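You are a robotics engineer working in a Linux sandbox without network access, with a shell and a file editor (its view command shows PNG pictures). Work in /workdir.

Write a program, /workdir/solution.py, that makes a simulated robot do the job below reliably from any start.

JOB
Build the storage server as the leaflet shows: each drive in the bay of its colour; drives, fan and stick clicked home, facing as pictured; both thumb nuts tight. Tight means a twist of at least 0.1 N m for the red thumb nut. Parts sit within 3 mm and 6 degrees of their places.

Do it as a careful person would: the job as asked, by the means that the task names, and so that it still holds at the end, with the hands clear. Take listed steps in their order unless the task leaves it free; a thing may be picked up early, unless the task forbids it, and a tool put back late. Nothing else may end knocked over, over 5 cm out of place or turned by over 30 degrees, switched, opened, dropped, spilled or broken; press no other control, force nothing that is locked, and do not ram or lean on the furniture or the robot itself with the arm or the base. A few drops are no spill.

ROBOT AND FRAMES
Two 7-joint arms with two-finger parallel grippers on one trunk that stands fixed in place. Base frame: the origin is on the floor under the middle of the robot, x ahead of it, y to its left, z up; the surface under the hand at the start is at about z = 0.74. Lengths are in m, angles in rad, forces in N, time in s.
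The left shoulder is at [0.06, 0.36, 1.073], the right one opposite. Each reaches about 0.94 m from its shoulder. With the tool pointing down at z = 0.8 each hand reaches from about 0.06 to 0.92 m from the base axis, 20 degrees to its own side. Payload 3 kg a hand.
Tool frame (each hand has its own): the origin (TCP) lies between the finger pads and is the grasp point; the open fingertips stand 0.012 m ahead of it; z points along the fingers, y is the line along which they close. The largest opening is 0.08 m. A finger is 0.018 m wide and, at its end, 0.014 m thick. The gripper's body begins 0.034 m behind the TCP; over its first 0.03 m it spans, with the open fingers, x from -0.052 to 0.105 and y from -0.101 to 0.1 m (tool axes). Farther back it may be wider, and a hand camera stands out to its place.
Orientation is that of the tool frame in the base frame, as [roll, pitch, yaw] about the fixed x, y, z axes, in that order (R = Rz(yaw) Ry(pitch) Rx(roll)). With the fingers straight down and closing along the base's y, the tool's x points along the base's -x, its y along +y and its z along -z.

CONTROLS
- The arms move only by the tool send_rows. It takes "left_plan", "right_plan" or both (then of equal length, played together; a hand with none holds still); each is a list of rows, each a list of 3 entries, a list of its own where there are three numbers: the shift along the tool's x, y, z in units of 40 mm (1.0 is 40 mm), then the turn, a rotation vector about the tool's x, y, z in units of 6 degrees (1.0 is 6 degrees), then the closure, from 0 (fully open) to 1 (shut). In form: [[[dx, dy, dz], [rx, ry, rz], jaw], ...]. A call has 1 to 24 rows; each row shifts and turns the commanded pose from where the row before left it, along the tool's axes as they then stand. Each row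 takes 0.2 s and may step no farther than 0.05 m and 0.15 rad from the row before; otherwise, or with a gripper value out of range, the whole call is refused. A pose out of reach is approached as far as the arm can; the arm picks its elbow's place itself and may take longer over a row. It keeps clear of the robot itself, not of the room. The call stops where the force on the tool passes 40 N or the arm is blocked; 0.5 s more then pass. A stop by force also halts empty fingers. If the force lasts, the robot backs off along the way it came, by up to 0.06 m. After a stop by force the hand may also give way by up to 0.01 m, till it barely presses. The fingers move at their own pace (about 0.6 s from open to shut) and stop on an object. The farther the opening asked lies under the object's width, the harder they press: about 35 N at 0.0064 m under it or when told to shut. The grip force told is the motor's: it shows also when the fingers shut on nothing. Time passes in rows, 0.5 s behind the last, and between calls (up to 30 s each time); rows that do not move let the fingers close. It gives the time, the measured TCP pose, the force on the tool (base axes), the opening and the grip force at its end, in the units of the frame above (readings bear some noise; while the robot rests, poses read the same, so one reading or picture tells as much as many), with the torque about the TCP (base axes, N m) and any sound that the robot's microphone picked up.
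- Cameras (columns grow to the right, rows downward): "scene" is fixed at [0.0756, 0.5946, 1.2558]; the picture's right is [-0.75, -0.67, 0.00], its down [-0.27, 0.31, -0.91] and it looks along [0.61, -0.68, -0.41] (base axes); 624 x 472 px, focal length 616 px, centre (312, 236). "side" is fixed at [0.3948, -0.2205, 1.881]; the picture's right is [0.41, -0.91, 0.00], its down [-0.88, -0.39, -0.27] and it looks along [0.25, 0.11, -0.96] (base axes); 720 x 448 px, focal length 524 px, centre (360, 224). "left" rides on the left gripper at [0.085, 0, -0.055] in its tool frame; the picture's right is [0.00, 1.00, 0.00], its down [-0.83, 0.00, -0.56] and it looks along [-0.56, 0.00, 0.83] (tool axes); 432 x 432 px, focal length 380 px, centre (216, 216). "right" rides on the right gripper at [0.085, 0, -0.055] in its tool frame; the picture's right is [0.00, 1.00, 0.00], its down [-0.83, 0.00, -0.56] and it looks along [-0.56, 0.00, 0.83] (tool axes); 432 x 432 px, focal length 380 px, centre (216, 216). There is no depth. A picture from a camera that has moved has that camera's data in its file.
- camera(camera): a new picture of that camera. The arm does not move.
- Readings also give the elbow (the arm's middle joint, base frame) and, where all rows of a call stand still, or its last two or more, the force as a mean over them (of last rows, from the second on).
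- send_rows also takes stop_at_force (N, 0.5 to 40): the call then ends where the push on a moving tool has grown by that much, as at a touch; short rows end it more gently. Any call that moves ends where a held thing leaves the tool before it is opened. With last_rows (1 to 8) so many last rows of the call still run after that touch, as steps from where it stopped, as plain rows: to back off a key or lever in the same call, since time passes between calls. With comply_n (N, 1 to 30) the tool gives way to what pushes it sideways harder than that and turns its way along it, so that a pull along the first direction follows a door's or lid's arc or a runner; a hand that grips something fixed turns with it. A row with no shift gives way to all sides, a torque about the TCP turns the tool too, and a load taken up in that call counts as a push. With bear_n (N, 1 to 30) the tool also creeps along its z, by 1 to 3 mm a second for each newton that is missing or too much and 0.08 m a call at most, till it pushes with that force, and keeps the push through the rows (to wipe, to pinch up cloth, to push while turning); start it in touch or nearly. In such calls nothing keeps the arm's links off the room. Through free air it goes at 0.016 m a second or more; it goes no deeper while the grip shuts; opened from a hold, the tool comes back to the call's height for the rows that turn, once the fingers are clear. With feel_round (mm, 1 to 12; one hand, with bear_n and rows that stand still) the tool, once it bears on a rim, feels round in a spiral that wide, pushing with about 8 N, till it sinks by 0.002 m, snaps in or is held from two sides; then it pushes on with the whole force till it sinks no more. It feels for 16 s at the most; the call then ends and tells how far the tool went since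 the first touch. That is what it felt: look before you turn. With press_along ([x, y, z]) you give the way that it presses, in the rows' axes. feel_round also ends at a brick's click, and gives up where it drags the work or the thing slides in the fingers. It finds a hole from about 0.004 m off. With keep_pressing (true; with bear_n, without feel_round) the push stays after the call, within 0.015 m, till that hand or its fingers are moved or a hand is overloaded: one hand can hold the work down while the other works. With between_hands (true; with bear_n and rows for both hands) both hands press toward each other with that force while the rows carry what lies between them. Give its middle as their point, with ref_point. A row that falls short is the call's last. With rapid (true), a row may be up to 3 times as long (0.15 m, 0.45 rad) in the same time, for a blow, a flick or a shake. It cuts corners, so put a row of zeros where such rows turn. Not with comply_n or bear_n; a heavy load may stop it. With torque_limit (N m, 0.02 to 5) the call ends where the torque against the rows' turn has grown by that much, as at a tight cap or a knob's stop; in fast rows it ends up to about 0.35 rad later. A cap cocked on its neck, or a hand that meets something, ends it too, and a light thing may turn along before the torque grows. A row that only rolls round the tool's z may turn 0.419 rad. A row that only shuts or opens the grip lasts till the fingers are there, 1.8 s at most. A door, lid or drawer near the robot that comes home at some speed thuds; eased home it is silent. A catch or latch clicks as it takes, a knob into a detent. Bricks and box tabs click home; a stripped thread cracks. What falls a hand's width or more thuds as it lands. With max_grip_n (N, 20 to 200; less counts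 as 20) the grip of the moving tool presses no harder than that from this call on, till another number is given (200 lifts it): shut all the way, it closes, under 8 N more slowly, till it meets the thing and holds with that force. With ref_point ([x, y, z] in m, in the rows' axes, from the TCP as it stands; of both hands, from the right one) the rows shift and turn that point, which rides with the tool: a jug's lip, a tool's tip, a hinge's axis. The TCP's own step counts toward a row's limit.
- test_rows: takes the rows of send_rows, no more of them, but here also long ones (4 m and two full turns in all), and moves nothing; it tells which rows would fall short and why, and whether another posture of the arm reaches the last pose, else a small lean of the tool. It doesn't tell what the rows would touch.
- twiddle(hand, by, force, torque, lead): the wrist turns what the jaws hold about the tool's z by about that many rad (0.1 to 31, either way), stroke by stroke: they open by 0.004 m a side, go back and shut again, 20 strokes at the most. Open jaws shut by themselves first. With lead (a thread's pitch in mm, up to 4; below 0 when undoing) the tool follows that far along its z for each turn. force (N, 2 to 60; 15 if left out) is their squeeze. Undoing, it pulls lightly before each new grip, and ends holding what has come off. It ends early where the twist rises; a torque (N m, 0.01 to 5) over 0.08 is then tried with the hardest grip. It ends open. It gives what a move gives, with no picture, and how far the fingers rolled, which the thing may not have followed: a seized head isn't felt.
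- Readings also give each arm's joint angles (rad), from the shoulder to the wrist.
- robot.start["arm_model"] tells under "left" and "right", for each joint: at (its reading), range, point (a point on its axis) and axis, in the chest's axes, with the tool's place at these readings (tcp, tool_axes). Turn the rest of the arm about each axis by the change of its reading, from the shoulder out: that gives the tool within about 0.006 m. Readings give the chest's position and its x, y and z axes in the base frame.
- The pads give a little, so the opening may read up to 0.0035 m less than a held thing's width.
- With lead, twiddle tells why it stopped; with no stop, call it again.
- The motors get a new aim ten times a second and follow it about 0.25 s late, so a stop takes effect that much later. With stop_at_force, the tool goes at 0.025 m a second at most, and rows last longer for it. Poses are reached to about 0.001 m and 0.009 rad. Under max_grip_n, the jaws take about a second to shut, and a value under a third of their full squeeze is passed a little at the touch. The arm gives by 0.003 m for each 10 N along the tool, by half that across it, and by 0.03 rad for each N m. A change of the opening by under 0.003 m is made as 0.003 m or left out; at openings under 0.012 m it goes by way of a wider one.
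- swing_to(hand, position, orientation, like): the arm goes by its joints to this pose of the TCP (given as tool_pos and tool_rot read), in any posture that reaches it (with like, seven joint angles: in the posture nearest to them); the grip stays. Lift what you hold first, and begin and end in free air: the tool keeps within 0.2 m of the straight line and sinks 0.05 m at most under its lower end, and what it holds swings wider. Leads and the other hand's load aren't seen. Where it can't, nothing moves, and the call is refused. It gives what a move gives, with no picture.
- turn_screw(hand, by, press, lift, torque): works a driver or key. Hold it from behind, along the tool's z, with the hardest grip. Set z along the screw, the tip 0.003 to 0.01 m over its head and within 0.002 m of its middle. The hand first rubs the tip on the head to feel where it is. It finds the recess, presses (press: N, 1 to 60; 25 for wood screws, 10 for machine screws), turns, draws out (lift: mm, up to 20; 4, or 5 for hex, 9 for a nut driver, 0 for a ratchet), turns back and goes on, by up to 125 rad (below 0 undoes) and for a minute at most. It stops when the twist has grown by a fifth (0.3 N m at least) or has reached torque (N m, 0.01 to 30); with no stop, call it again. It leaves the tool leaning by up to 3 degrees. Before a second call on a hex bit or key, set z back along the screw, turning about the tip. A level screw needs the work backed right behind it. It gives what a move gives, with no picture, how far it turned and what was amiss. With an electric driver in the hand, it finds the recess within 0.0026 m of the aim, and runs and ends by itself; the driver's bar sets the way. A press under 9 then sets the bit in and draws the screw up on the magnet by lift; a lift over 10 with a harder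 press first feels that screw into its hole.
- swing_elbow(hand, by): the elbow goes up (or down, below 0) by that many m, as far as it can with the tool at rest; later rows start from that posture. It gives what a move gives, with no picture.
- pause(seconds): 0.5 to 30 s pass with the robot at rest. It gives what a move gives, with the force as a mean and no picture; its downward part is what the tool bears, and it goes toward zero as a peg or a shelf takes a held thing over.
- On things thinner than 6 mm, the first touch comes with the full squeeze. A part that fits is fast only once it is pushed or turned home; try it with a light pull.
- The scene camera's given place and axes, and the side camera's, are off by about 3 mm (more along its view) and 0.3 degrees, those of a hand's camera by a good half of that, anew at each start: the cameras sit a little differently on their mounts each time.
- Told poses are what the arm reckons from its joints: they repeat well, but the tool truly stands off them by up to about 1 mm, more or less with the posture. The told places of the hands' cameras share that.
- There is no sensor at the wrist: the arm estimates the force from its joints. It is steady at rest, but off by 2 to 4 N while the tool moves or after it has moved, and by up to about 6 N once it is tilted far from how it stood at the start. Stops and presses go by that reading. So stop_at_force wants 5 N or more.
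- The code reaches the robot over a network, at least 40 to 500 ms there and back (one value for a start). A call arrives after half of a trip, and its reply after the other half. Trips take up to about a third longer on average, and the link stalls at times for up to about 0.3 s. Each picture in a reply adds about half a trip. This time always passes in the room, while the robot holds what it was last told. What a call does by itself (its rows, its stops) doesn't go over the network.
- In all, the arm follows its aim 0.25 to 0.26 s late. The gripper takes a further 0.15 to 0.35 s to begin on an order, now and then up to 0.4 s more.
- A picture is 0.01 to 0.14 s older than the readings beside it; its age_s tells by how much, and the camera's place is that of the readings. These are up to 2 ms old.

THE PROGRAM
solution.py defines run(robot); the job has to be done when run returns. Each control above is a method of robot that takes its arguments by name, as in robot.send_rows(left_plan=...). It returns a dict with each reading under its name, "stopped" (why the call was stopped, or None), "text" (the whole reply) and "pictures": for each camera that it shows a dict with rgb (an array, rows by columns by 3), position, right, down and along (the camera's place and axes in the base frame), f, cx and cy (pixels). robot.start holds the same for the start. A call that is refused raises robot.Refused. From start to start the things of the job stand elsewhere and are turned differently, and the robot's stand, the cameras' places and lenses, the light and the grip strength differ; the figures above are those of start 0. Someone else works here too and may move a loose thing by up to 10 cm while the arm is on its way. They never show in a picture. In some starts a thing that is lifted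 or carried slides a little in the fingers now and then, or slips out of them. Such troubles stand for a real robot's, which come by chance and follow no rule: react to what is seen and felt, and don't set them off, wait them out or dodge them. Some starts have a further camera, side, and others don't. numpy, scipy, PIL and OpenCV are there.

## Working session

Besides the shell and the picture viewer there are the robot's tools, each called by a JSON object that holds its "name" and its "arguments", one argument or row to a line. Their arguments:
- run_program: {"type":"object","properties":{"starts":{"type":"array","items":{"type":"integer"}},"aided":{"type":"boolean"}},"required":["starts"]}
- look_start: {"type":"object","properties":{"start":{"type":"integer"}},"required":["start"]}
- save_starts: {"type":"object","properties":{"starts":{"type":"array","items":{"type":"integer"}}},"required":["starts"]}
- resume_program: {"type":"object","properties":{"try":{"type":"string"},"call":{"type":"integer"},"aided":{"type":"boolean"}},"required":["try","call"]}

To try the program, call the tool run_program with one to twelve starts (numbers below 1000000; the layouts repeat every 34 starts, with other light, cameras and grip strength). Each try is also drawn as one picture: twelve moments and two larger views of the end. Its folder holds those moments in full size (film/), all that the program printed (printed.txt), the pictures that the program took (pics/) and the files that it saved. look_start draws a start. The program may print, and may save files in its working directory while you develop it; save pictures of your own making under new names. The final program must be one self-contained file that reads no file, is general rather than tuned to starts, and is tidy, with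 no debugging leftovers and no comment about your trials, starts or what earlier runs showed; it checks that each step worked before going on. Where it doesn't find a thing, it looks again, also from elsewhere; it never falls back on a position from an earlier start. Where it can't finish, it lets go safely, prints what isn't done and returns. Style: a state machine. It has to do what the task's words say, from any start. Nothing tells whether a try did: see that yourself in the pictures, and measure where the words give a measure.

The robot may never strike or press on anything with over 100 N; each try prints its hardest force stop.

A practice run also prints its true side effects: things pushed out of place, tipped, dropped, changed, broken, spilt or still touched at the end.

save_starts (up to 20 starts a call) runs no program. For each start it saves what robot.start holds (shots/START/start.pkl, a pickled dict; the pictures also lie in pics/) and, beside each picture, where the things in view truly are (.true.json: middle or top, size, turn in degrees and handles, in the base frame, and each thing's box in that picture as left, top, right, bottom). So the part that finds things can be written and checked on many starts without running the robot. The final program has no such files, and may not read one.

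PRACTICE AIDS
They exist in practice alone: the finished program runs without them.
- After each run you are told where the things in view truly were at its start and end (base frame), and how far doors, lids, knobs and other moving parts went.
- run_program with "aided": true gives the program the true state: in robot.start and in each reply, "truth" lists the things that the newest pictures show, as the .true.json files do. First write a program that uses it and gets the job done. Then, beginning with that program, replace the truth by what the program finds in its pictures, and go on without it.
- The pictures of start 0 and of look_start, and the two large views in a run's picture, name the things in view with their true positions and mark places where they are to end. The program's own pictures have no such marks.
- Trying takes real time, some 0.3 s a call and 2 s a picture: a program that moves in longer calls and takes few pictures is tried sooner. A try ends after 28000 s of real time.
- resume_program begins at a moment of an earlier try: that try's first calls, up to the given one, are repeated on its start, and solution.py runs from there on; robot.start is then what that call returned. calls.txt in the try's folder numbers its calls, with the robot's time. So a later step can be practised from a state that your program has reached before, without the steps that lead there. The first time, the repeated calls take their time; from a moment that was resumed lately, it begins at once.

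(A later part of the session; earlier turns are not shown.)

```bash
cd /workdir && cat src/d_shapes.py; cat src/z_dev.py; cat mk.py; cat h10.py; cat h6.py
```

```text
# ---------------------------------------------------------------- the things

def finger_shape(opening):
    """The edges of both fingers that the hand's own camera sees."""
    lines = [((9, 1.5, 9.2), (9, 14, 9.2)), ((9, 9.3, -6.1), (9, 9.3, 9.2)), ((9, 14.35, -6.1), (9, 14.35, 9.2)),
             ((9, 0, -6.1), (9, 9, -6.1)), ((9, 8.2, -6.1), (-8.4, 8.2, -6.1)), ((-8.4, 0, -6.1), (-8.4, 8, -6.1)),
             ((9, -0.1, -6.1), (9, -0.1, 0.5)), ((9, -0.1, -6.1), (2.5, -0.1, -6.1)),
             ((-8.4, -0.1, -6.1), (-2.5, -0.1, -6.1)), ((9, 16.2, -7), (10, 22.6, -18))]
    shape = Shape()
    for ends, sign in itertools.product(lines, (-1, 1)):
        shape.line(*(np.add(ends, [0, opening / 2 / MM, 0]) * [1, sign, 1]), (0.7, 0, -0.7), "any")
    return shape


DECK = 28
BAYS = {"blue": 48, "green": 16, "yellow": -16, "red": -48}
GROOVE_Y, FAN_X, FILTER_X, POST_X, PORT = 53, 87, -85, 117, (85, -79)
POST_TOP, STUD_TOP, LID_THICKNESS = 131.8, 144, 4.4
CHASSIS_BASE = Boxes.spanning([(-129, 129), (-93, 65), (0, DECK)])
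SERVER = Boxes.spanning([[(-129, 129), (-58, 58), (0, 150)], [(-45, 45), (-8, 8), (150, 161)]])


def chassis_shape():
    shape = Shape("green")
    shape.box((-130, 130), (-94.2, 65.9), (0, DECK), "light", trim=9)
    for colour, x in BAYS.items():
        shape.pocket(x, 0, (11.1, 38.6), (DECK, 62), 3.3, colour, colour)
    for sign in (-1, 1):
        shape.pocket(0, sign * GROOVE_Y, (103.4, 4.8), (DECK, 44), 2.2, "dark", "dark")
        shape.cylinder(sign * POST_X, 0, (DECK, POST_TOP), 5.4, "light")
        shape.cylinder(sign * POST_X, 0, (POST_TOP, STUD_TOP), 2.4, "light")
    shape.pocket(FAN_X, 0, (15.9, 43.5), (DECK, 44), 3, "dark", "any")
    shape.pocket(FILTER_X, 0, (6.3, 43.5), (DECK, 46), 2.6, "dark", "dark")
    shape.pocket(*PORT, (9.4, 5.65), (DECK, 37), 3.1, "any", "any")
    return shape


def drive_shape(colour):
    """The body with its connector, its tape, its label and its board."""
    shape = Shape(colour, 0.7 * DEG)
    shape.box((-7.5, 7.5), (-35, 35), (10, 100), "light")
    shape.spots = shape.spots[(shape.spots[:, 3] > -0.5) | (shape.spots[:, 2] > 52 * MM)]
    shape.box((-5.8, 5.8), (-34.5, 34.5), (0, 10), "any")
    shape.box((-7.7, 7.7), (-35.2, -5.3), (86, 100.2), colour)
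    shape.face([(0, 7.7), (-29, 29), (31, 82)], 0, 1, "any")
    shape.line((7.7, -29, 72), (7.7, 29, 72), X, colour)
    shape.add_spots(np.linspace((7.7, -26, 77), (7.7, 26, 77), 6), X, colour)
    shape.face([(-7.7, 0), (-30, 30), (11, 50)], 0, -1, "any")
    return shape


def fan_shape():
    shape = Shape("dark", 3 * DEG)
    shape.box((-12.5, 12.5), (-40, 40), (0, 80), "dark")
    shape.spots = shape.spots[shape.spots[:, 3] < 0.5]
    shape.add_spots(np.array([(12.5, y * a, 40 + z * b) for y, z in ((38, 29), (29, 38), (31, 31))
                              for a, b in itertools.product((-1, 1), repeat=2)]), (1, 0, 0), "dark")
    shape.disc((12.8, 0, 40), 13.9, "light", axis=0)
    shape.disc((-12.8, 0, 40), 13.9, "dark", axis=0, sign=-1)
    for x, y, z in itertools.product((-1, 1), repeat=3):
        shape.disc((12.8 * x, 35.6 * y, 40 + 35.6 * z), 3, "any", axis=0, sign=x)
    return shape


def blade_match(pose, views, others):
    """How well the fan's seven blades stand as they should in this pose. They alone tell which edge is its top."""
    radius, angle = map(np.ravel, np.meshgrid(np.arange(18, 36) * MM, np.arange(84) * 2 * np.pi / 84))
    points = place(pose, np.c_[np.full(len(angle), 6 * MM), radius * np.cos(angle), 0.04 + radius * np.sin(angle)])
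    match = 0.0
    for view in views:
        seen = view.shows(points, pose[:3, 0], others)
        if unit(view.eye - points.mean(0)) @ pose[:3, 0] > 0.7 and seen.mean() > 0.6:
            light = np.log(sample(view.root, view.project(points[seen])[0]).mean(1))
            match += (light - light.mean()) @ np.cos(7 * angle[seen] - 45 * DEG)
    return match


def filter_shape():
    shape = Shape("orange", 1 * DEG)
    shape.box((-3, 3), (-40, 40), (0, 96), "orange")
    shape.spots = shape.spots[np.abs(shape.spots[:, 3]) < 0.5]
    for sign in (-1, 1):
        shape.face([(-3, 3), (-33.7, 33.7), (7, 79)], 0, sign, "dark")
        shape.add_spots(np.array([(3 * sign, y, 88) for y in (-30, -10, 10, 30)]), (sign, 0, 0), "orange")
    return shape


def panel_shape():
    shape = Shape(lean=1.2 * DEG)
    shape.box((-100, 100), (-1.5, 1.5), (0, 102), "any", clear=True)
    return shape


def lid_shape(shape, z=0):
    """Adds the lid, with its handle, holes and vents, to a shape at this height."""
    top = z + LID_THICKNESS
    shape.box((-128.6, 128.6), (-58, 58), (z, top), "grey")
    shape.box((-45.4, 45.4), (-8.1, 8.1), (top + 12, top + 24), "light", bevel=1.7)
    for sign in (-1, 1):
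        shape.box(sorted((33 * sign, 45.4 * sign)), (-8.1, 8.1), (top, top + 12), "light")
        shape.disc((POST_X * sign, 0, top), 2.8, "any")
        for y in (24, 32, 40, 48):
            shape.face([(-80, 80), (sign * y - 1.5, sign * y + 1.5), (z, top + 0.1)], 2, 1, "any")
    return shape


def server_shape():
    """The chassis under its lid. Glare on the panels hides what is between them."""
    shape = lid_shape(chassis_shape(), POST_TOP)
    shape.block([(-100, 100), (-GROOVE_Y, GROOVE_Y), (DECK, 130)])
    return shape


def nut_shape():
    shape = Shape("red")
    shape.cylinder(0, 0, (0, 13.2), 8.58, "red")
    shape.block(((-7, 7), (-7, 7), (13.2, 15)), None)
    shape.disc((0, 0, 15), 7.15, "red")
    shape.disc((0, 0, 0), 2.6, "any", sign=-1)
    for angle in np.arange(0, 360, 30) * DEG:
        outward = np.array([np.cos(angle), np.sin(angle), 0])
        shape.add_spots(8.8 * outward + np.outer([3, 10.5], UP), outward, "red")
    return shape


def hole_match(pose, views, others):
    """How well a nut's ends look as they should in this pose: the open one dark in its middle, the capped one plain."""
    circle = np.array([[np.cos(angle), np.sin(angle), 0] for angle in np.arange(8) * np.pi / 4])
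    match = 0.0
    for view, (z, sign) in itertools.product(views, ((0, -1), (15, 1))):
        points, normal = place(pose, (np.r_[circle, 5 * circle] + z * UP) * MM), sign * pose[:3, 2]
        if unit(view.eye - points[0]) @ normal > 0.3 and view.shows(points, normal, others).all():
            light = sample(view.root, view.project(points)[0])[:, 0]
            match += sign * (light[:8].min() / np.median(light[8:]) - 0.9)
    return match


def stick_shape():
    shape = Shape("purple", 1.5 * DEG)
    shape.box((-6.15, 6.15), (-1.9, 1.9), (0, 12), "dull")
    shape.spots = shape.spots[:0]
    shape.box((-9.24, 9.24), (-4.62, 4.62), (11.8, 42), "purple", bevel=2.07)
    return shape


PANEL_SLOTS = (-24.4, 24.4)


def rack_shape():
    shape = Shape()
    shape.box((-100, 95), (-50, 171), (0, 4), "light")
    for x in (-70.5, -23.5, 23.5, 70.5):
        shape.pocket(x, 0, (11.1, 38.6), (4, 24), 2.8, "any", "any")
    shape.pocket(-10.5, 115, (6.5, 43.5), (4, 22), 2.8, "any", "any")
    shape.pocket(54.5, 115, (15.9, 43.5), (4, 16), 2.8, "any", "any")
    shape.pocket(-70.5, 100, (9.4, 5.65), (4, 12), 2.8, "any", "any")
    return shape


def panel_rack_shape():
    shape = Shape()
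    shape.box((-120.3, 120.3), (-50, 50), (0, 3), "light")
    for y in PANEL_SLOTS:
        shape.pocket(0, y, (103.8, 4.9), (3, 20), 3.2, "any", "any")
    return shape


def leaflet_shape():
    """The leaning face, with its bottom edge along x, and the room behind it."""
    shape = Shape()
    depth, height = 170, 265
    normal = unit(np.array([0, -height, depth]))
    shape.quad([(-210, 0, 3), (210, 0, 3), (210, depth, height), (-210, depth, height)], normal, "beige")
    shape.add_spots(np.linspace((-200, 8, 17), (200, 8, 17), 20), UP, "beige")
    lean = turn(x=-np.arctan2(depth, height))
    shape.solid = shape.opaque = Boxes.spanning([(-210, 210), (0.5, 120), (-60, np.hypot(depth, height))]).at(lean)
    return shape


BENCH_HALF_WIDTH, BENCH_DEPTH = 520, 600


def bench_shape():
    """The top, with its near edge along x."""
    shape = Shape()
    shape.face([(-BENCH_HALF_WIDTH, BENCH_HALF_WIDTH), (0, BENCH_DEPTH), (0, 0)], 2, 1, "any")
    shape.edges, shape.spots = shape.edges[shape.edges[:, 1] < 0.4], shape.spots[shape.spots[:, 1] < 0.25]
    shape.solid = Boxes.spanning([(-BENCH_HALF_WIDTH, BENCH_HALF_WIDTH), (0, BENCH_DEPTH), (-60, 0)])
    return shape


BEYOND_BENCH = Boxes.spanning([[(-1500, 1500), (-900, 3), (-1, 8)], [(BENCH_HALF_WIDTH, 1500), (-900, 900), (-1, 30)],
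                               [(-1500, -BENCH_HALF_WIDTH), (-900, 900), (-1, 30)]])


# ================================================================ development hooks (not part of the final program)
import pickle, time, re, traceback
np.set_printoptions(precision=1, suppress=True, linewidth=200)
_log = None
_B = None
_n = [0]; _n0 = [0]; _t0 = time.time()
def log(*a):
    _log.write(' '.join(map(str, a)) + '\n'); _log.flush()
def _p(T):
    return f"({T[0,3]*1000:.1f},{T[1,3]*1000:.1f},{(T[2,3]-BENCH_Z)*1000:.1f} h{heading(T)/DEG:.1f} l{np.arccos(np.clip(abs(T[2,2]),0,1))/DEG:.1f})"
def _d(A, B):
    s = untwist(inverse(A) @ B); return f"{s[:3]*1000}{s[3:]/DEG}"
class _Cap(BaseException): pass
_call = Link.call
def _c(self, control, **k):
    if _n[0] - _n0[0] > CAP or time.time() - _t0 > 7000: raise _Cap('development cap')
    r = _call(self, control, **k); _n[0] += 1
    side = k.get('hand') or k.get('camera') or ('left' if 'left_plan' in k else 'right')
    extra = ' | '.join(l for l in r['text'].split('\n') if l.strip() and 'mean force' not in l and 'stops so far' not in l and not re.match(r'(t|left_\w+|right_\w+|\w+ angles|chest \w+|truth|\w+ joints allow.*?):', l))
    if control != 'camera':
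        opt = {a: b for a, b in k.items() if 'plan' not in a and a != 'hand'}
        n = len(k.get(side + '_plan', ()))
        P = np.array(r[side + '_tool_pos']) * 1000 - [0, 0, 740]
        log(f"   #{_n[0]} t{r['t']:.0f} {side[0]} {control if control!='send_rows' else n} {opt or ''} p{P} F{np.array(r[side+'_force'])} gap{r[side+'_finger_gap']*1000:.1f}/{r[side+'_finger_force']:.0f}", extra[:400], 'J', np.round(r[side+'_joint angles'], 2).tolist())
    else:
        self.pic = r['pictures'][side]
    if 'truth' in r: self.truth = r['truth']
    return r
Link.call = _c
_pic = World.picture
def _picture(self, arm):
    v = _pic(self, arm); v.n = _n[0]
    pickle.dump(dict(pic=self.link.pic, camera=v.camera, blockers=(v.blockers.centre, v.blockers.axes, v.blockers.half), tool=arm.pose, cast=arm.cast, side=arm.side, gap=arm.gap,
                     things=[(t.name, t.pose, t.lost) for t in self.things], truth=getattr(self.link, 'truth', None)), open(f'v{_n[0]:03d}.pkl', 'wb'))
    log(f"   #{_n[0]} picture {arm.side}")
    return v
World.picture = _picture
_bf = best_fit
def best_fit(shape, guesses, *a, **k):
    p, m = _bf(shape, guesses, *a, **k); _marks.append(round(m, 2)); return p, m
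_marks = []
def _wrap(name):
    f = getattr(World, name)
    def g(self, thing, views, *a, **k):
        before = thing.pose; _marks.clear(); t = time.time(); r = f(self, thing, views, *a, **k)
        log(f"      {name} {thing.name} {r if isinstance(r,bool) else round(r,2)} {_marks or ''} {_p(thing.pose)} d{_d(before, thing.pose) if apart(before,thing.pose)[0]<0.3 else ''} {time.time()-t:.1f}s")
        return r
    setattr(World, name, g)
for _name in ('locate', 'refine', 'gauge'): _wrap(_name)
def _state(s):
    f = getattr(Build, s)
    def g(self):
        log(f"{s.upper()} {self.thing.name if self.thing and s not in ('choose','survey','slide') else ''}"); t = time.time()
        if STOP and STOP(self, s): return State.DONE
        if s == 'choose':
            pickle.dump(dict(things=[(t.local, t.lost, None if t.carrier is None else getattr(t.carrier, 'side', 'chassis')) for t in self.world.things],
                             fallen=[(t.fallen, t.origin) for t in self.world.things], done=[x.done for x in self.steps], aligned=self.aligned, arms=[(a.camera_offset, a.opening, a.width) for a in self.world.arms], casts=[a.cast for a in self.world.arms],
                             model=self.link.readings['arm_model'], readings={k: v for k, v in self.link.readings.items() if k not in ('pictures','truth')}, thing=self.thing and self.world.things.index(self.thing)), open(f's{_n[0]:03d}.pkl', 'wb'))
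        try: r = f(self)
        except Trouble as e:
            log('TROUBLE', e); raise
        except Exception:
            log('BUG', traceback.format_exc()); raise
        if s == 'choose' and r in (State.PICK, State.CARRY, State.HAND_OVER):
            c = self.plan
            log(f"   plan {self.thing.name} {'seat' if c.final else 'relay'} {c.first.arm.side} cost{c.first.cost:.2f} tool{_p(self.thing.pose@c.first.grip.pose)} goal{c.goal is not None and _p(c.goal)}", f"via {_p(c.meeting)} tool{_p(c.meeting@c.second.grip.pose)}" if c.second else '', f'{time.time()-t:.1f}s')
        return r
    setattr(Build, s, g)
for _s in State:
    if hasattr(Build, _s.name.lower()): _state(_s.name.lower())
def run(robot):
    global _log, _B
    _log = open('log.txt', 'w'); t = time.time()
    saved = pickle.loads(RESUME) if RESUME else None
    if saved and 'arm_model' not in robot.start: robot.start['arm_model'] = saved['model']
    _B = b = Build(robot)
    if saved:
        _n0[0] = _n[0] = saved['n']; w = b.world
        for th, (local, lost, car) in zip(w.things, saved['things']):
            th.local, th.lost, th.carrier = local, lost, {None: None, 'chassis': w.chassis, 'left': w.arms[0], 'right': w.arms[1]}[car]
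        for th, f in zip(w.things, saved.get('fallen', ())): th.fallen, th.origin = f
        for x, d in zip(b.steps, saved['done']): x.done = d
        if b.steps[8].done: w.merge_lid()
        for a, (o, op, wd) in zip(w.arms, saved['arms']): a.camera_offset, a.opening, a.width = o, op, wd
        for a, c in zip(w.arms, saved.get('casts', ())): a.cast = c
        b.aligned = saved['aligned']; b.thing = None if saved['thing'] is None else w.things[saved['thing']]
        _sv = Build.survey
        def once(self):
            Build.survey = _sv; return State.CHOOSE
        Build.survey = once
    try: b.run()
    except (Exception, _Cap):
        log(traceback.format_exc()); print(traceback.format_exc()[-600:])
    log(f"END done={sum(x.done for x in b.steps)} real {time.time()-t:.0f}s cpu {time.process_time():.0f}s sim {b.link.readings['t']:.0f}s")
"""mk.py [final] [stop=EXPR] [resume=DIR:N] [hook=FILE]"""
import sys,glob,pickle
a=dict(x.split('=',1) if '=' in x else (x,1) for x in sys.argv[1:])
src=''.join(open(f).read() for f in sorted(glob.glob('/workdir/src/[a-y]_*.py')))
if 'final' not in a:
    src+=open('/workdir/src/z_dev.py').read()
    src+=f"STOP = {'lambda b, s: '+a['stop'] if 'stop' in a else None}\n"
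    src+=f"CAP = {a.get('cap',800)}\n"
    r=None
    if 'resume' in a:
        d,n=a['resume'].split(':'); r=pickle.load(open(f'/workdir/runs/{d}/s{int(n):03d}.pkl','rb')); r['n']=int(n)
        r=pickle.dumps(r)
    src+=f"RESUME = {r!r}\n"
    if 'hook' in a: src+=open(a['hook']).read()
compile(src,'s','exec'); open('/workdir/solution.py','w').write(src); print(len(src.split('\n')),'lines')

def run(robot):
    s = robot.start
    for k in s:
        if k.startswith(('left', 'right')): print(k, s[k])
    print(s['text'][-600:])
    pickle.dump({k: v for k, v in s.items() if k != 'pictures'}, open('state.pkl', 'wb'))

import zlib
ODDS = dict(drive=0.35, filter=0.8, fan=0.4, panel=0.0, lid=0.15, nut=0.5, stick=0.75)
_rng = [None]; _due = [None]; _had = set()
_pk = Build.pick
def _pick(self):
    if _rng[0] is None: _rng[0] = np.random.default_rng(zlib.crc32(np.asarray(self.link.robot.start['left_tool_pos']).tobytes()) + 1)
    r = _pk(self); th = self.thing; _due[0] = None
    if th.carrier is not None and self.plan.final and not self.plan.first.grip.snug and id(th) not in _had:
        _had.add(id(th))
        if _rng[0].random() < ODDS[th.name.split()[-1]] and not th.fallen: _due[0] = (self.link.readings['t'] + _rng[0].uniform(1, 9), th)
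    return r
Build.pick = _pick
_ins = Build.insert
def _insert(self):
    _due[0] = None; return _ins(self)
Build.insert = _insert
_ch = Build.choose
def _choose(self):
    w = self.world
    if self.effort > 55 and not any(map(w.load, w.arms)):
        bad = [t for t in w.parts if t.carrier is None and (t.lost or t.fallen) and t in w.things and id(t) not in _gone]
        for t in bad[:1]:
            log('GAVEUP', t.name, t.lost, _p(t.pose)); _gone.add(id(t)); self.effort = 0
            st = next(s for s in self.steps if t in s.things and not s.done); st.done = True
            if len(st.things) > 1:
                for s in self.steps:
                    if t in s.things: s.things = [x for x in s.things if x is not t] or s.things
            if t.lost: t.put(shift(3, 0, 0))
    return _ch(self)
_gone = set()
Build.choose = _choose
_send = Arm.send
def _snd(self, steps, **o):
    due = _due[0]
    if due and due[1].carrier is self:
        k = max(int((due[0] - self.link.readings['t']) / 0.2), 0)
        if k < len(steps):
            _due[0] = None; op = self.opening
            if k: _send(self, steps[:k], **o)
            log('DROP', due[1].name, _p(due[1].pose))
            self.opening = min(self.width + 0.008, 0.08); _send(self, steps[k:k + 2] + [np.eye(4)] * 6)
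            self.opening = op; r = dict(_send(self, [np.eye(4)] * 3)); r['stopped'] = 'it slipped'
            return r
    return _send(self, steps, **o)
Arm.send = _snd
```

```bash
cd /workdir && cat src/c_see.py; cat rs.py; cat ov.py; cat tmp/pics.py; cat tmp/show.py
```

```text
# ---------------------------------------------------------------- seeing

HUES = {"red": (0, 11), "orange": (24, 11), "yellow": (48, 13),
        "green": (138, 35), "blue": (214, 22), "purple": (264, 22)}
COLOURS = (*HUES, "dull", "dark", "grey", "light", "beige", "any")
RANDOM = np.random.default_rng(0)


def soft(value):
    return 0.5 + 0.5 * np.tanh(value)


def sample(image, pixels):
    """The image's values at these pixel places, of any leading shape."""
    flat = np.float32(pixels).reshape(-1, 2)
    table = np.resize(flat, (len(flat) // 1024 + 1, 1024, 2))
    values = cv2.remap(image, table, None, cv2.INTER_LINEAR, borderMode=cv2.BORDER_REPLICATE)
    return values.reshape(-1, *image.shape[2:])[:len(flat)].reshape(*pixels.shape[:-1], *image.shape[2:])


def line_field(image, floor):
    """For each pixel a complex number that grows with an edge's contrast, up to 1, and has twice the edge's angle."""
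    slope = cv2.Scharr(image, -1, 1, 0, scale=1 / 32) + 1j * cv2.Scharr(image, -1, 0, 1, scale=1 / 32)
    return -(slope ** 2).sum(2) / ((np.abs(slope) ** 2).sum(2) + floor ** 2)


def camera_pose(picture):
    axes = np.transpose([picture["right"], picture["down"], picture["along"]])
    return frame(picture["position"], Rotation.from_matrix(axes).as_matrix())


def colour_cast(picture):
    """The tint that the camera gives to the grey bench, which fills most of this picture."""
    rgb = np.float32(picture["rgb"]).reshape(-1, 3) + 4
    bright = rgb[rgb.max(1) >= np.percentile(rgb.max(1), 35)]
    return np.median(bright / bright.mean(1, keepdims=True), axis=0)


class View:
    """A picture with its camera, its colour maps, its gradients and what blocks its sight."""

    def __init__(self, picture, camera, blockers, cast=1):
        self.camera, self.focal = camera, picture["f"]
        self.centre = np.array([picture["cx"], picture["cy"]]) - 0.5
        self.blockers = blockers
        rgb = (cv2.GaussianBlur(np.float32(picture["rgb"]), (0, 0), 0.7) + 4) / cast
        self.size = np.array(rgb.shape[1::-1])
        plain = rgb[(np.ptp(rgb, axis=2) < 0.3 * rgb.max(2)) & (rgb.max(2) >= np.percentile(rgb.max(2), 35))]
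        if len(plain):
            rgb /= np.median(plain / plain.mean(1, keepdims=True), axis=0) * np.median(plain)
        self.colours = self.colour_maps(rgb)
        self.root = np.sqrt(rgb)
        self.slopes = [cv2.Scharr(self.root, -1, *order, scale=1 / 32) for order in ((1, 0), (0, 1))]

    @property
    def eye(self):
        return self.camera[:3, 3]

    @staticmethod
    def colour_maps(rgb):
        hue, saturation, value = cv2.split(cv2.cvtColor(rgb, cv2.COLOR_RGB2HSV))
        vivid = soft((saturation - 0.33) / 0.07) * soft((value - 0.22) / 0.06)
        maps = [vivid * soft((width - np.abs((hue - middle + 180) % 360 - 180)) / 4) for middle, width in HUES.values()]
        dark, grey = soft((0.6 - value) / 0.12), soft((0.76 - value) / 0.06)
        red, green, blue = cv2.split(cv2.GaussianBlur(rgb, (0, 0), 1.0))
        warm, light = soft(((red + green) / (2 * blue) - 1.045) / 0.035), (1 - vivid) * (1 - dark)
        return np.dstack([*maps, 1 - vivid, (1 - vivid) * dark, (1 - vivid) * grey,
                          light, light * warm, np.ones_like(dark)])

    def project(self, points):
        local = (points - self.eye) @ self.camera[:3, :3]
        depth = np.maximum(local[..., 2], 1e-3)
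        return self.centre + self.focal * local[..., :2] / depth[..., None], depth

    def rays(self, pixels):
        return np.c_[(pixels - self.centre) / self.focal, np.ones(len(pixels))] @ self.camera[:3, :3].T

    def frames(self, pixels, margin=3):
        return ((pixels > margin) & (pixels < self.size - 1 - margin)).all(-1)

    def colour_at(self, pixels, colours):
        column, row = np.moveaxis(np.clip(np.rint(pixels), 0, self.size - 1).astype(int), -1, 0)
        return self.colours[row, column, colours]

    def open_depth(self, others):
        """How far the sight is free, for every fourth pixel."""
        columns, rows = np.meshgrid(*(np.arange(0, size + 4, 4) for size in self.size))
        rays = self.rays(np.c_[columns.ravel(), rows.ravel()])
        return Boxes.joined([self.blockers, others.grown(3 * MM)]).hit(self.eye, rays).reshape(rows.shape)

    def reaches(self, pixels, depth, free):
        """Which places lie in the picture, within its free depth."""
        column, row = np.moveaxis(np.rint(np.clip(pixels, 0, self.size) / 4).astype(int), -1, 0)
        return self.frames(pixels) & (free[row, column] > depth - 2 * MM)

    def shows(self, points, normals, blockers):
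        """Which surface points lie in the picture, face the camera and are not hidden."""
        shown = self.frames(self.project(points)[0]) & ((unit(self.eye - points) * normals).sum(1) > 0.06)
        shown[shown] = Boxes.joined([self.blockers, blockers]).hit(self.eye, points[shown] - self.eye) > 1
        return shown


class Shape:
    """A thing's model in its own frame, built from parts given in mm."""

    def __init__(self, colour="any", lean=0.15 * DEG):
        self.colour, self.lean = colour, lean
        self.solid, self.opaque = Boxes(), Boxes()
        self.edges, self.spots = np.zeros((0, 11)), np.zeros((0, 7))

    def middle(self, pose):
        """A level frame in the middle of the thing."""
        corners = self.solid.corners().reshape(-1, 3)
        return frame(place(pose, (corners.min(0) + corners.max(0)) / 2))

    def doubt(self, distance, askew=False):
        """The spread for a thing at rest whose place is known to about this distance."""
        size, lean = np.linalg.norm(self.solid.corners()[..., :2], axis=2).max(), 7 * DEG if askew else self.lean
        return [distance, distance, min(0.02 * size, 1.2 * MM) + lean * size, lean, lean, min(distance / size, 0.2)]

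    def upper_spots(self, pose):
        """A choice of the coloured spots that do not face down in this pose, in the base frame."""
        spots = np.c_[place(pose, self.spots[:, :3]), self.spots[:, 3:6] @ pose[:3, :3].T, self.spots[:, 6]]
        spots = spots[(spots[:, 5] > -0.1) & (self.opaque.distance(self.spots[:, :3]) > 0)]
        kinds = [spots[spots[:, 6] == kind] for kind in np.unique(spots[:, 6])]
        return np.concatenate([kind[np.argsort(np.arange(len(kind)) * 0.618 % 1 - 0.6 * kind[:, 5])[:30]]
                               for kind in kinds if len(kinds) == 1 or COLOURS[int(kind[0, 6])] != "any"])

    def add_edges(self, points, tangents, normal, colour, girth=0.0):
        """Edge points whose colour lies to the left of the tangent, seen from outside."""
        ways = [np.broadcast_to(way, points.shape) for way in (tangents, normal)]
        rest = np.tile([COLOURS.index(colour), girth * MM], (len(points), 1))
        self.edges = np.r_[self.edges, np.hstack([points * MM, *ways, rest])]

    def add_spots(self, points, normal, colour):
        self.spots = np.r_[self.spots, np.c_[points * MM, np.tile([*normal, COLOURS.index(colour)], (len(points), 1))]]

    def line(self, start, end, normal, colour, girth=0.0, trim=0.5):
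        way = np.subtract(end, start, dtype=float)
        length = np.linalg.norm(way)
        if length > 2 * trim + 2:
            count = int(1.3 * np.sqrt(length)) + 1
            along = trim + (np.arange(count) + 0.5) / count * (length - 2 * trim)
            self.add_edges(start + along[:, None] * way / length, way / length, normal, colour, girth)

    def quad(self, corners, normal, colour, trim=0.5):
        corners = np.array(corners, float)
        if np.cross(corners[1] - corners[0], corners[3] - corners[0]) @ normal < 0:
            corners = corners[::-1]
        for start, end in zip(corners, np.roll(corners, -1, 0)):
            self.line(start, end, normal, colour, trim=trim)
        a, b = corners[1] - corners[0], corners[3] - corners[0]
        counts = [int(np.sqrt(np.linalg.norm(side)) / 1.8) + 1 for side in (a, b)]
        self.add_spots(np.array([corners[0] + (i + 0.5) / counts[0] * a + (j + 0.5) / counts[1] * b
                                 for i, j in np.ndindex(*counts)]), normal, colour)

    def face(self, spans, axis, sign, colour, trim=0.5):
        """The face of the box with these spans that looks along an axis."""
        u, v = (axis + 1) % 3, (axis + 2) % 3
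        corners = np.full((4, 3), float(spans[axis][int(sign > 0)]))
        corners[:, u], corners[:, v] = np.take(spans[u], [0, 1, 1, 0]), np.take(spans[v], [0, 0, 1, 1])
        self.quad(corners, sign * np.eye(3)[axis], colour, trim)

    def block(self, spans, inset=0.0):
        """Room that the thing takes; less the inset, it also hides what lies behind."""
        self.solid = Boxes.joined([self.solid, Boxes.spanning(spans)])
        if inset is not None:
            self.opaque = Boxes.joined([self.opaque, Boxes.spanning(spans).grown(-(0.1 + np.array(inset)) * MM)])

    def box(self, x, y, z, colour, trim=0.5, bevel=0.0, clear=False):
        self.block((x, y, z), None if clear else bevel * 0.7)
        outer = np.array([x, y, z], float)
        inner = outer + [bevel, -bevel]
        for axis, sign in itertools.product(range(3), (-1, 1)):
            self.face(np.where(np.arange(3)[:, None] == axis, outer, inner), axis, sign, colour, trim)
        for axis, signs in itertools.product(range(3) if bevel else (), itertools.product((-1, 1), repeat=2)):
            a, b = (sign * np.eye(3)[(axis + k) % 3] for k, sign in zip((1, 2), signs))
            middle, half = inner.mean(1), np.ptp(inner, axis=1) / 2
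            ends = [middle + (a + b + sign * np.eye(3)[axis]) * half for sign in (-1, 1)]
            self.quad([ends[0] + bevel * a, ends[1] + bevel * a, ends[1] + bevel * b, ends[0] + bevel * b],
                      unit(a + b), colour)

    def pocket(self, x, y, half, z, wall, colour, mouth):
        """A walled slot round the place x, y."""
        self.box((x - half[0], x + half[0]), (y - half[1], y + half[1]), z, colour)
        self.face([(x - half[0] + wall, x + half[0] - wall), (y - half[1] + wall, y + half[1] - wall), z], 2, 1, mouth)

    def disc(self, centre, radius, colour, axis=2, sign=1, rim=False):
        normal, u = sign * np.eye(3)[axis], np.eye(3)[(axis + 1) % 3]
        angles = np.linspace(0, 2 * np.pi, 4 * int(1.6 * np.sqrt(radius)) + 4, endpoint=False)[:, None]
        outward = np.cos(angles) * u + np.sin(angles) * np.cross(normal, u)
        self.add_edges(centre + radius * outward, np.cross(normal, outward), normal, colour)
        self.add_spots(centre + 0.55 * radius * outward[::2], normal, colour)
        if rim:
            self.add_edges(centre + radius * outward, np.cross(outward, normal), outward, colour)

    def cylinder(self, x, y, z, radius, colour):
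        self.block(((x - radius, x + radius), (y - radius, y + radius), z), (0.32 * radius, 0.32 * radius, 0))
        for sign in (-1, 1):
            self.disc((x, y, z[sign > 0]), radius, colour, sign=sign, rim=sign < 0)
            self.line((x, y, z[sign > 0]), (x, y, z[sign < 0]), (0, 0, 0), colour, girth=radius)


def edges_in_sight(shape, pose, view, others):
    """The points, tangents and colours of those edges that the view shows."""
    edges = shape.edges
    points = place(pose, edges[:, :3])
    tangents, normals = edges[:, 3:6] @ pose[:3, :3].T, edges[:, 6:9] @ pose[:3, :3].T
    to_eye = unit(view.eye - points)
    normals = np.where(edges[:, 10:] > 0, to_eye, normals)
    points = points + edges[:, 10:] * unit(np.cross(tangents, to_eye))
    shown = view.shows(points, normals, Boxes.joined([others, shape.opaque.at(pose)]))
    shown &= np.linalg.norm(np.cross(tangents, to_eye), axis=1) > 0.15
    return points[shown], tangents[shown], edges[shown, 9].astype(int)


def edge_evidence(shape, pose, view, others, about, spread):
    """For each edge point in sight: how it moves across itself with the pose, and the picture's edges near it."""
    points, tangents, colours = edges_in_sight(shape, pose, view, others)
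    pixels, depth = view.project(points)
    along = unit(view.project(points + MM * tangents)[0] - pixels)
    outward = np.c_[-along[:, 1], along[:, 0]]
    gradient = np.c_[view.focal * outward, -(outward * (pixels - view.centre)).sum(1)] / depth[:, None]
    gradient = gradient @ view.camera[:3, :3].T @ about[:3, :3]
    moves = np.c_[gradient, np.cross(place(inverse(about), points), gradient)] * spread
    reach = int(np.clip(2.5 * np.linalg.norm(moves, axis=1).max(initial=0), 5, 60))
    offsets = np.arange(-reach, reach + 0.1, 0.5)
    line = pixels[:, None] + offsets[:, None] * outward[:, None]
    du, dv = (sum(sample(slope, line + side * along[:, None]) for side in (-1.5, 0, 1.5)) / 3 for slope in view.slopes)
    across = np.linalg.norm(du * outward[:, None, :1] + dv * outward[:, None, 1:], axis=2)
    aslant = np.linalg.norm(du * along[:, None, :1] + dv * along[:, None, 1:], axis=2)
    before, here, after = across[:, :-2], across[:, 1:-1], across[:, 2:]
    clear = np.maximum(here - 1.5 * aslant[:, 1:-1], 0) ** 2
    inside = view.colour_at(line[:, 1:-1] - 1.8 * outward[:, None], colours[:, None])
    peaks = (here > before) & (here >= after) & view.frames(line[:, 1:-1], 1)
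    weights = clear / (clear + 0.02 ** 2) * (0.2 + 0.8 * inside) * peaks
    places = offsets[1:-1] + 0.25 * np.clip((after - before) / (2 * here - before - after + 1e-9), -1, 1)
    best = np.argsort(-weights * np.exp(-(offsets[1:-1] / reach) ** 2), axis=1)[:, :6]
    return moves, np.take_along_axis(places, best, 1), np.take_along_axis(weights, best, 1)


def anneal(score, width, rounds, count):
    """The best of ever narrower random trials of six unit-spread numbers."""
    elite = np.zeros((1, 6))
    for _ in range(rounds):
        trials = np.r_[elite, elite[RANDOM.integers(len(elite), size=count)] + width * RANDOM.normal(size=(count, 6))]
        elite = trials[np.argsort(-score(trials, width))[:count // 16]]
        width *= 0.62
    return elite[0]


def fit(shape, pose, views, others, about, spread):
    """Lays the model's edges on those in the pictures. The pose may err by spread in the frame about.

    Returns the pose and the share of the edges that were found."""
    spread, total = np.array(spread), np.zeros(6)
    result, share = pose, 0.0
    for width, rounds in ((1.0, 7), (0.25, 4), (0.05, 0)):
        evidence = [edge_evidence(shape, result, view, others, about, spread) for view in views]
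        moves, places, weights = (np.float32(np.concatenate(part)) for part in zip(*evidence))
        if len(moves) < 8:
            return pose, 0.0
        lever = np.linalg.norm(moves, axis=1)
        firmness = 0.004 * len(moves)

        def score(trials, width):
            misses = (np.float32(trials) @ moves.T)[:, None] - places.T
            blur = np.maximum(0.4 * width * lever, 0.9)
            return (weights.T / (1 + (misses / blur) ** 2)).max(1).sum(1) - firmness * ((total + trials) ** 2).sum(1)

        step = anneal(score, width, rounds, 400)
        for _ in range(8):
            misses = places - (moves @ step)[:, None]
            pull = weights * np.exp(-misses ** 2 / 1.6)
            pull *= pull / (pull.sum(1, keepdims=True) + 1e-9)
            step += np.linalg.solve((moves.T * pull.sum(1)) @ moves + firmness * np.eye(6),
                                    moves.T @ (pull * misses).sum(1) - firmness * (total + step))
        share = float((weights * np.exp(-misses ** 2 / 3)).max(1).mean())
        total += step
        result = about @ twist(total * spread) @ inverse(about) @ pose
    return result, share


def colour_match(spots, turns, places, views, depths, expected=False):
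    """How well the pictures bear out a thing's colours, for many poses given by their turns and places.

    Faces seen at a glancing angle may glare and count little.
    Unless the thing is expected there, its first colour has to be in sight."""
    points = spots[:, :3] @ turns.transpose(0, 2, 1) + places[:, None]
    normals = spots[:, 3:6] @ turns.transpose(0, 2, 1)
    colours = spots[:, 6].astype(int)
    agree, seen = np.zeros((2, *points.shape[:2]))
    for view, free in zip(views, depths):
        pixels, depth = view.project(points)
        weight = np.clip(4 * (unit(view.eye - points) * normals).sum(2) - 0.7, 0, 1) * view.reaches(pixels, depth, free)
        agree += weight * view.colour_at(pixels, colours)
        seen += weight
    kinds = colours[:, None] == np.unique(colours)
    in_sight = np.minimum(seen, 1) @ kinds / kinds.sum(0)
    borne, trust = (agree @ kinds) / (seen @ kinds + 1e-6), in_sight / (in_sight + 0.15) + 1e-6
    return np.exp(np.average(np.log(0.05 + borne), 1, trust)) * (trust.max(1) if expected else trust[:, 0])


def colour_guesses(shape, rest, views, taken, depths):
    """Poses, lying in the way rest, that put the thing's colours where the pictures show them."""
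    spots, level = shape.upper_spots(rest), lowest(shape.solid.at(rest)) + 5 * MM
    colour = COLOURS.index(shape.colour)
    anchors = spots[spots[:, 6] == colour]
    anchors = anchors[anchors[:, 5] >= anchors[:, 5].max() - 0.5]

    def match(trials):
        turns = Rotation.from_rotvec(trials[:, 2:] * UP).as_matrix()
        free = taken.distance(np.c_[trials[:, :2], np.full(len(trials), level)]) > 0
        return colour_match(spots, turns, np.c_[trials[:, :2], np.zeros(len(trials))], views, depths) * (1 + free)

    seeds = [np.array([[0.7, 0, 0]])]
    for view, free in zip(views, depths):
        pixels = np.argwhere(view.colours[..., colour] > 0.7)[:, ::-1]
        if len(pixels):
            pixels = pixels[RANDOM.integers(len(pixels), size=4000)]
            rays, anchor = view.rays(pixels), anchors[RANDOM.integers(len(anchors), size=len(pixels))]
            depth = (anchor[:, 2] - view.eye[2]) / rays[:, 2]
            yaw = RANDOM.uniform(-np.pi, np.pi, len(pixels))
            offset = (anchor[:, 0] + 1j * anchor[:, 1]) * np.exp(1j * yaw)
            trials = np.c_[view.eye[:2] + depth[:, None] * rays[:, :2] - np.c_[offset.real, offset.imag], yaw]
            seeds.append(trials[(depth > 0) & (depth < 1) & view.reaches(pixels, depth, free)][:1200])
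    seeds = np.concatenate(seeds)
    seeds = seeds[np.argsort(-match(seeds))]
    size = np.linalg.norm(spots[:, :2], axis=1).max()
    scale = np.array([0.12 * size + 2 * MM] * 2 + [0.5])
    guesses = []
    while len(seeds) and len(guesses) < 5:
        seed = seeds[0]
        best = seed + scale * anneal(lambda trials, _: match(seed + scale * trials[:, :3]), 1.0, 7, 200)[:3]
        guesses.append(shift(*best[:2]) @ turn(z=best[2]) @ rest)
        seeds = seeds[np.linalg.norm(seeds[:, None, :2] - [seed[:2], best[:2]], axis=2).min(1) > 0.6 * size + 5 * MM]
    return guesses


def unexplained(view, colour, known, others, free):
    """The picture's lines, less the known things' edges, and its free depth, less their patches of this colour."""
    drawn, free = np.zeros((*view.size[::-1], 2), np.float32), free.copy()
    for shape, pose in known:
        points, tangents, _ = edges_in_sight(shape, pose, view, others)
        for start, end in zip(*(view.project(points + side * tangents)[0] for side in (-6 * MM, 6 * MM))):
            doubled = np.exp(2j * np.arctan2(*(end - start)[::-1]))
            cv2.line(drawn, np.int32(start + 0.5), np.int32(end + 0.5), (doubled.real, doubled.imag), 4)
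        for pixel, depth in zip(*view.project(place(pose, shape.spots[shape.spots[:, 6] == colour, :3]))):
            cv2.circle(free, np.int32(pixel / 4 + 0.5), int(9 * MM * view.focal / depth / 4) + 1, 0, -1)
    lines = line_field(view.root, 0.02)
    lines = np.dstack([lines.real, lines.imag])
    return lines * ((drawn * unit(lines)).sum(2, keepdims=True) < 0.7), free


def tumbled_guesses(shape, views, depths, known, others):
    """Poses of any lean at which the thing accounts for colours and lines that the known things don't."""
    colour = COLOURS.index(shape.colour)
    lines, depths = zip(*(unexplained(view, colour, known, others, free) for view, free in zip(views, depths)))
    spots, edges = (RANDOM.permutation(part[shape.opaque.distance(part[:, :3]) > 0])[:count]
                    for part, count in ((shape.spots[shape.spots[:, 6] == colour], 50), (shape.edges, 140)))
    hub, middle, corners = spots[:, :3].mean(0), shape.middle(np.eye(4))[:3, 3], shape.solid.corners().reshape(-1, 3)
    size = np.linalg.norm(corners - hub, axis=1).max()

    def support(points, normals):
        """For each view: the pixels of these points, and which of them are in sight."""
        for view, free in zip(views, depths):
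            pixels, depth = view.project(points)
            facing = ((view.eye - points) * normals).sum(-1) > 0.1 * depth
            yield view, pixels, facing & view.reaches(pixels, depth, free)

    def colouring(points, normals):
        return sum(seen * (view.colour_at(pixels, colour) - 0.5) for view, pixels, seen in support(points, normals))

    def score(turns, places, width):
        turns = turns.as_matrix().transpose(0, 2, 1)
        marks = colouring((spots[:, :3] - hub) @ turns + places[:, None], spots[:, 3:6] @ turns).mean(1)
        points, tangents, blur = (edges[:, :3] - hub) @ turns + places[:, None], edges[:, 3:6] @ turns, 1 + 4 * width
        for field, (view, pixels, seen) in zip(lines, support(points, edges[:, 6:9] @ turns)):
            u, v = np.moveaxis(unit(view.project(points + MM * tangents)[0] - pixels), -1, 0)
            found = sample(cv2.GaussianBlur(field, (0, 0), blur) * blur, pixels)
            in_line = np.clip(found[..., 0] * (u * u - v * v) + found[..., 1] * 2 * u * v, 0, 1)
            marks += 2 * (seen * (in_line - 0.1)).mean(1)
        sunk = BENCH_Z - ((corners - hub) @ turns[..., 2:]).min((1, 2)) - places[:, 2]
        inside_another = others.distance(places + (middle - hub) @ turns) == 0
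        return marks - np.maximum(sunk / size - 0.2 * width, 0) - inside_another

    places = [np.array([[0.7, 0, BENCH_Z]])]
    for view, free in zip(views, depths):
        pixels = np.argwhere(view.colours[..., colour] > 0.6)[:, ::-1]
        rays = view.rays(RANDOM.permutation(pixels[view.reaches(pixels, 0.05, free)])[:1500].repeat(10, 0))
        places.append(view.eye + rays * (BENCH_Z + RANDOM.uniform(0, 0.17, (len(rays), 1)) - view.eye[2]) / rays[:, 2:])
    places = np.concatenate(places)
    odds = np.exp(4 * colouring(places, UP))
    places, turns = places[RANDOM.choice(len(places), 8000, p=odds / odds.sum())], Rotation.random(8000, RANDOM)
    places -= turns.apply(RANDOM.choice(spots[:, :3], 8000) - hub)
    brood = 1
    for width in 0.85 ** np.arange(18):
        marks = score(turns, places, width).reshape(-1, brood)
        best_of_brood = marks.argmax(1) + brood * np.arange(len(marks))
        leaders = best_of_brood[np.argsort(-marks.max(1))[:int(12 + 500 * width ** 3)]]
        guesses = [frame(places[leader], turns[leader].as_matrix()) @ shift(*-hub) for leader in leaders[:5]]
        brood = 3000 // len(leaders)
        daring = np.tile(np.linspace(0, 1, brood), len(leaders))[:, None]
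        noise = width * RANDOM.normal(size=(len(daring), 6)) * daring
        turns = Rotation.from_rotvec(0.3 * noise[:, :3]) * turns[leaders.repeat(brood)]
        places = places[leaders.repeat(brood)] + 0.08 * size * noise[:, 3:]
    return guesses


def outline_guesses(shape, yaws, views, depths):
    """Poses that put the thing's lowest edges on straight lines of the bench top as seen from above."""
    cell = 2.5 * MM
    axes = np.arange(0.35, 1.2, cell), np.arange(-0.85, 0.7, cell), [BENCH_Z + 2 * MM]
    top = np.stack(np.meshgrid(*axes, indexing="ij"), -1)[:, :, 0]
    lines, seen = 0j, 1e-3
    for view, free in zip(views, depths):
        pixels, depth = view.project(top)
        shown = cv2.erode(np.uint8(view.reaches(pixels, depth, free)), np.ones((5, 5)))
        lines, seen = lines - shown * line_field(sample(view.root, pixels), 0.01).conj(), seen + shown
    lines = lines / seen
    edges = shape.edges[(np.abs(shape.edges[:, 2]) < 5 * MM) & (np.abs(shape.edges[:, 5]) < 0.1)]
    points, tangents = edges[:, 0] + 1j * edges[:, 1], edges[:, 3] + 1j * edges[:, 4]
    reach = int(np.abs(points).max() / cell) + 1
    scores = []
    for yaw in yaws:
        cells = np.rint(points * np.exp(1j * yaw) / cell) + reach * (1 + 1j)
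        pattern = np.zeros((2 * reach + 1,) * 2, complex)
        np.add.at(pattern, (cells.real.astype(int), cells.imag.astype(int)), (tangents * np.exp(1j * yaw)) ** 2)
        parts = [(np.float32(part(lines)), np.float32(part(pattern))) for part in (np.real, np.imag)]
        scores.append(sum(cv2.filter2D(image, -1, kernel, borderType=cv2.BORDER_CONSTANT) for image, kernel in parts))
    best, which = np.max(scores, 0), np.argmax(scores, 0)
    peaks = np.argwhere(best == cv2.dilate(best, np.ones((15, 15))))
    peaks = sorted(map(tuple, peaks), key=lambda peak: -best[peak])[:5]
    return [shift(*top[peak][:2], BENCH_Z) @ turn(z=yaws[which[peak]]) for peak in peaks]


def likeness(shape, pose, views, depths, expected=True):
    return colour_match(shape.upper_spots(pose), np.eye(3)[None], np.zeros((1, 3)), views, depths, expected)[0]


def best_fit(shape, guesses, views, others, depths, expected, fallen):
    """Fits the likeliest guesses. Returns the best pose and its mark from 0 to 1."""
    ranked = sorted(((likeness(shape, pose, views, depths, expected), pose) for pose in guesses),
                    key=lambda guess: -guess[0])
    results = [(None, 0.0)]
    for (value, guess), askew in itertools.product(ranked[:5], {False, fallen}):
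        if value > 0.8 * ranked[0][0]:
            pose, share = fit(shape, guess, views, others, shape.middle(guess), shape.doubt(5 * MM, askew))
            mark = float(np.sqrt(likeness(shape, pose, views, depths, expected) * share))
            results.append((pose, mark - 0.05 * askew))
    return max(results, key=lambda result: result[1])
"""restore a Build offline from sNNN.pkl"""
from dev import *
from ov import getview
class R:
    class Refused(Exception): pass
def restore(run,n,start=0):
    s=load(glob.glob(f'runs/{run}*/s{n:03d}.pkl')[0]); r=R(); r.start=s.get('readings') or load(f'shots/{start}/start.pkl')
    b=Build(r); w=b.world
    for th,(local,lost,car) in zip(w.things,s['things']):
        th.gripped,th.local,th.lost,th.carrier=local,local,lost,{None:None,'chassis':w.chassis,'left':w.arms[0],'right':w.arms[1]}[car]
    for th,f in zip(w.things,s.get('fallen',())): th.fallen,th.origin=f
    for x,d in zip(b.steps,s['done']): x.done=d
    for a,(o,op,wd) in zip(w.arms,s['arms']): a.camera_offset,a.opening,a.width=o,op,wd
    b.aligned=s['aligned']; b.thing=None if s['thing'] is None else w.things[s['thing']]
    return b
def P(T): return f"({T[0,3]*1000:.1f},{T[1,3]*1000:.1f},{(T[2,3]-BENCH_Z)*1000:.1f} h{heading(T)/DEG:.1f} l{np.arccos(np.clip(abs(T[2,2]),0,1))/DEG:.1f})"
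"""ov.py RUN N[,N..] name [scale] : overlay of the believed pose after that picture"""
from dev import *
def getview(run,n):
    d=load(f'runs/{run}/v{int(n):03d}.pkl'); v=View(d['pic'],d['camera'],Boxes(*d['blockers']),d.get('cast',1)); v.rgb=d['pic']['rgb']; v.d=d; return v
class _R:
    class Refused(Exception): pass
def world(d):
    r=_R(); r.start=load('shots/0/start.pkl'); w=World(Link(r))
    for t,(n,p,l) in zip(w.things,d['things']): t.local,t.lost=p,l
    return w
if __name__=='__main__':
    ims=[]
    for n in sys.argv[2].split(','):
        v=getview(sys.argv[1],n); w=world(v.d)
        names=sys.argv[3].split(',') if len(sys.argv)>3 else []
        items=[(t.shape,t.pose) for t in w.things if not t.lost and any(k in t.name for k in names)]
        ims.append(overlay(v,items,float(sys.argv[4]) if len(sys.argv)>4 else 2))
    mont(ims,min(len(ims),int(sys.argv[5]) if len(sys.argv)>5 else 2),"tmp/a.png")
"""pics.py RUN name... : montage of raw pictures"""
import sys,cv2,glob,numpy as np
from mont import mont
ims=[]
for n in sys.argv[3:]:
    im=cv2.imread(glob.glob(f'runs/{sys.argv[1]}/pics/{n}*.png')[0]); ims.append(im)
mont(ims,int(sys.argv[2]),'tmp/a.png')
"""show.py RUN N:x0,y0,x1,y1 ... : crops"""
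from ov import *
ims=[]
for a in sys.argv[2:]:
    n,_,box=a.partition(':'); v=getview(sys.argv[1],n)
    x0,y0,x1,y1=map(int,box.split(',')) if box else (0,0,432,432)
    ims.append(crop(v.rgb,x0,y0,x1,y1,520/(x1-x0),0.8))
mont(ims,min(len(ims),2),'tmp/a.png')
```

```bash
cd /workdir && sed -n 195,245p runs/056_start1157/calls.txt | cut -c1-260; ls runs/057_start1157/s*.pkl; cat runs/056_start1157/printed.txt | head -30
```

```text
195 586.5 s send_rows
196 586.6 s camera
197 590.0 s send_rows
198 591.7 s send_rows
199 593.1 s send_rows
200 596.9 s send_rows
201 597.0 s camera
202 602.4 s send_rows
203 614.5 s send_rows
204 624.1 s send_rows
205 629.5 s send_rows
206 636.4 s send_rows
207 636.5 s camera
208 638.6 s send_rows
209 638.7 s camera
210 640.9 s send_rows
211 642.5 s send_rows
212 645.3 s send_rows
213 645.4 s camera
214 650.7 s send_rows
215 650.8 s camera
216 657.0 s send_rows
217 657.1 s camera
218 661.5 s send_rows
219 663.4 s send_rows
220 665.5 s send_rows
221 668.9 s send_rows
222 672.2 s send_rows
223 673.3 s send_rows
224 674.4 s send_rows
225 675.4 s send_rows
226 676.7 s send_rows
227 678.0 s send_rows
228 679.2 s send_rows
229 680.5 s send_rows
230 689.7 s send_rows
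231 690.5 s send_rows
232 692.0 s send_rows
233 694.4 s send_rows
234 695.8 s send_rows
235 697.8 s send_rows
236 699.2 s send_rows
237 701.3 s send_rows
238 702.7 s send_rows
239 704.7 s send_rows
240 706.3 s send_rows
241 708.7 s send_rows
242 711.0 s send_rows
243 712.4 s send_rows
244 714.6 s send_rows
245 715.4 s send_rows
runs/057_start1157/s013.pkl
runs/057_start1157/s031.pkl
runs/057_start1157/s043.pkl
runs/057_start1157/s055.pkl
runs/057_start1157/s073.pkl
runs/057_start1157/s094.pkl
runs/057_start1157/s114.pkl
runs/057_start1157/s136.pkl
runs/057_start1157/s157.pkl
runs/057_start1157/s168.pkl
runs/057_start1157/s178.pkl
runs/057_start1157/s207.pkl
runs/057_start1157/s233.pkl
runs/057_start1157/s256.pkl
runs/057_start1157/s279.pkl
runs/057_start1157/s296.pkl
runs/057_start1157/s315.pkl
runs/057_start1157/s336.pkl
runs/057_start1157/s356.pkl
PICK: the fan slipped out
HAND_OVER: the left hand did not arrive: out of reach
HAND_OVER: the left hand did not arrive: out of reach
HAND_OVER: the left hand did not arrive: out of reach
HAND_OVER: the left hand did not arrive: out of reach
HAND_OVER: the left hand did not arrive: out of reach
HAND_OVER: the left hand did not arrive: out of reach
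HAND_OVER: the left hand did not arrive: out of reach
HAND_OVER: the left hand did not arrive: out of reach
CARRY: the left hand did not get through: out of reach
CARRY: the left hand did not get through: out of reach
CARRY: the left hand did not get through: out of reach
CARRY: the left hand did not get through: out of reach
CARRY: the left hand did not get through: out of reach
CARRY: the left hand did not get through: out of reach
Not done: fan, dust filter, side panel, side panel, lid, thumb nut, thumb nut, boot stick
```

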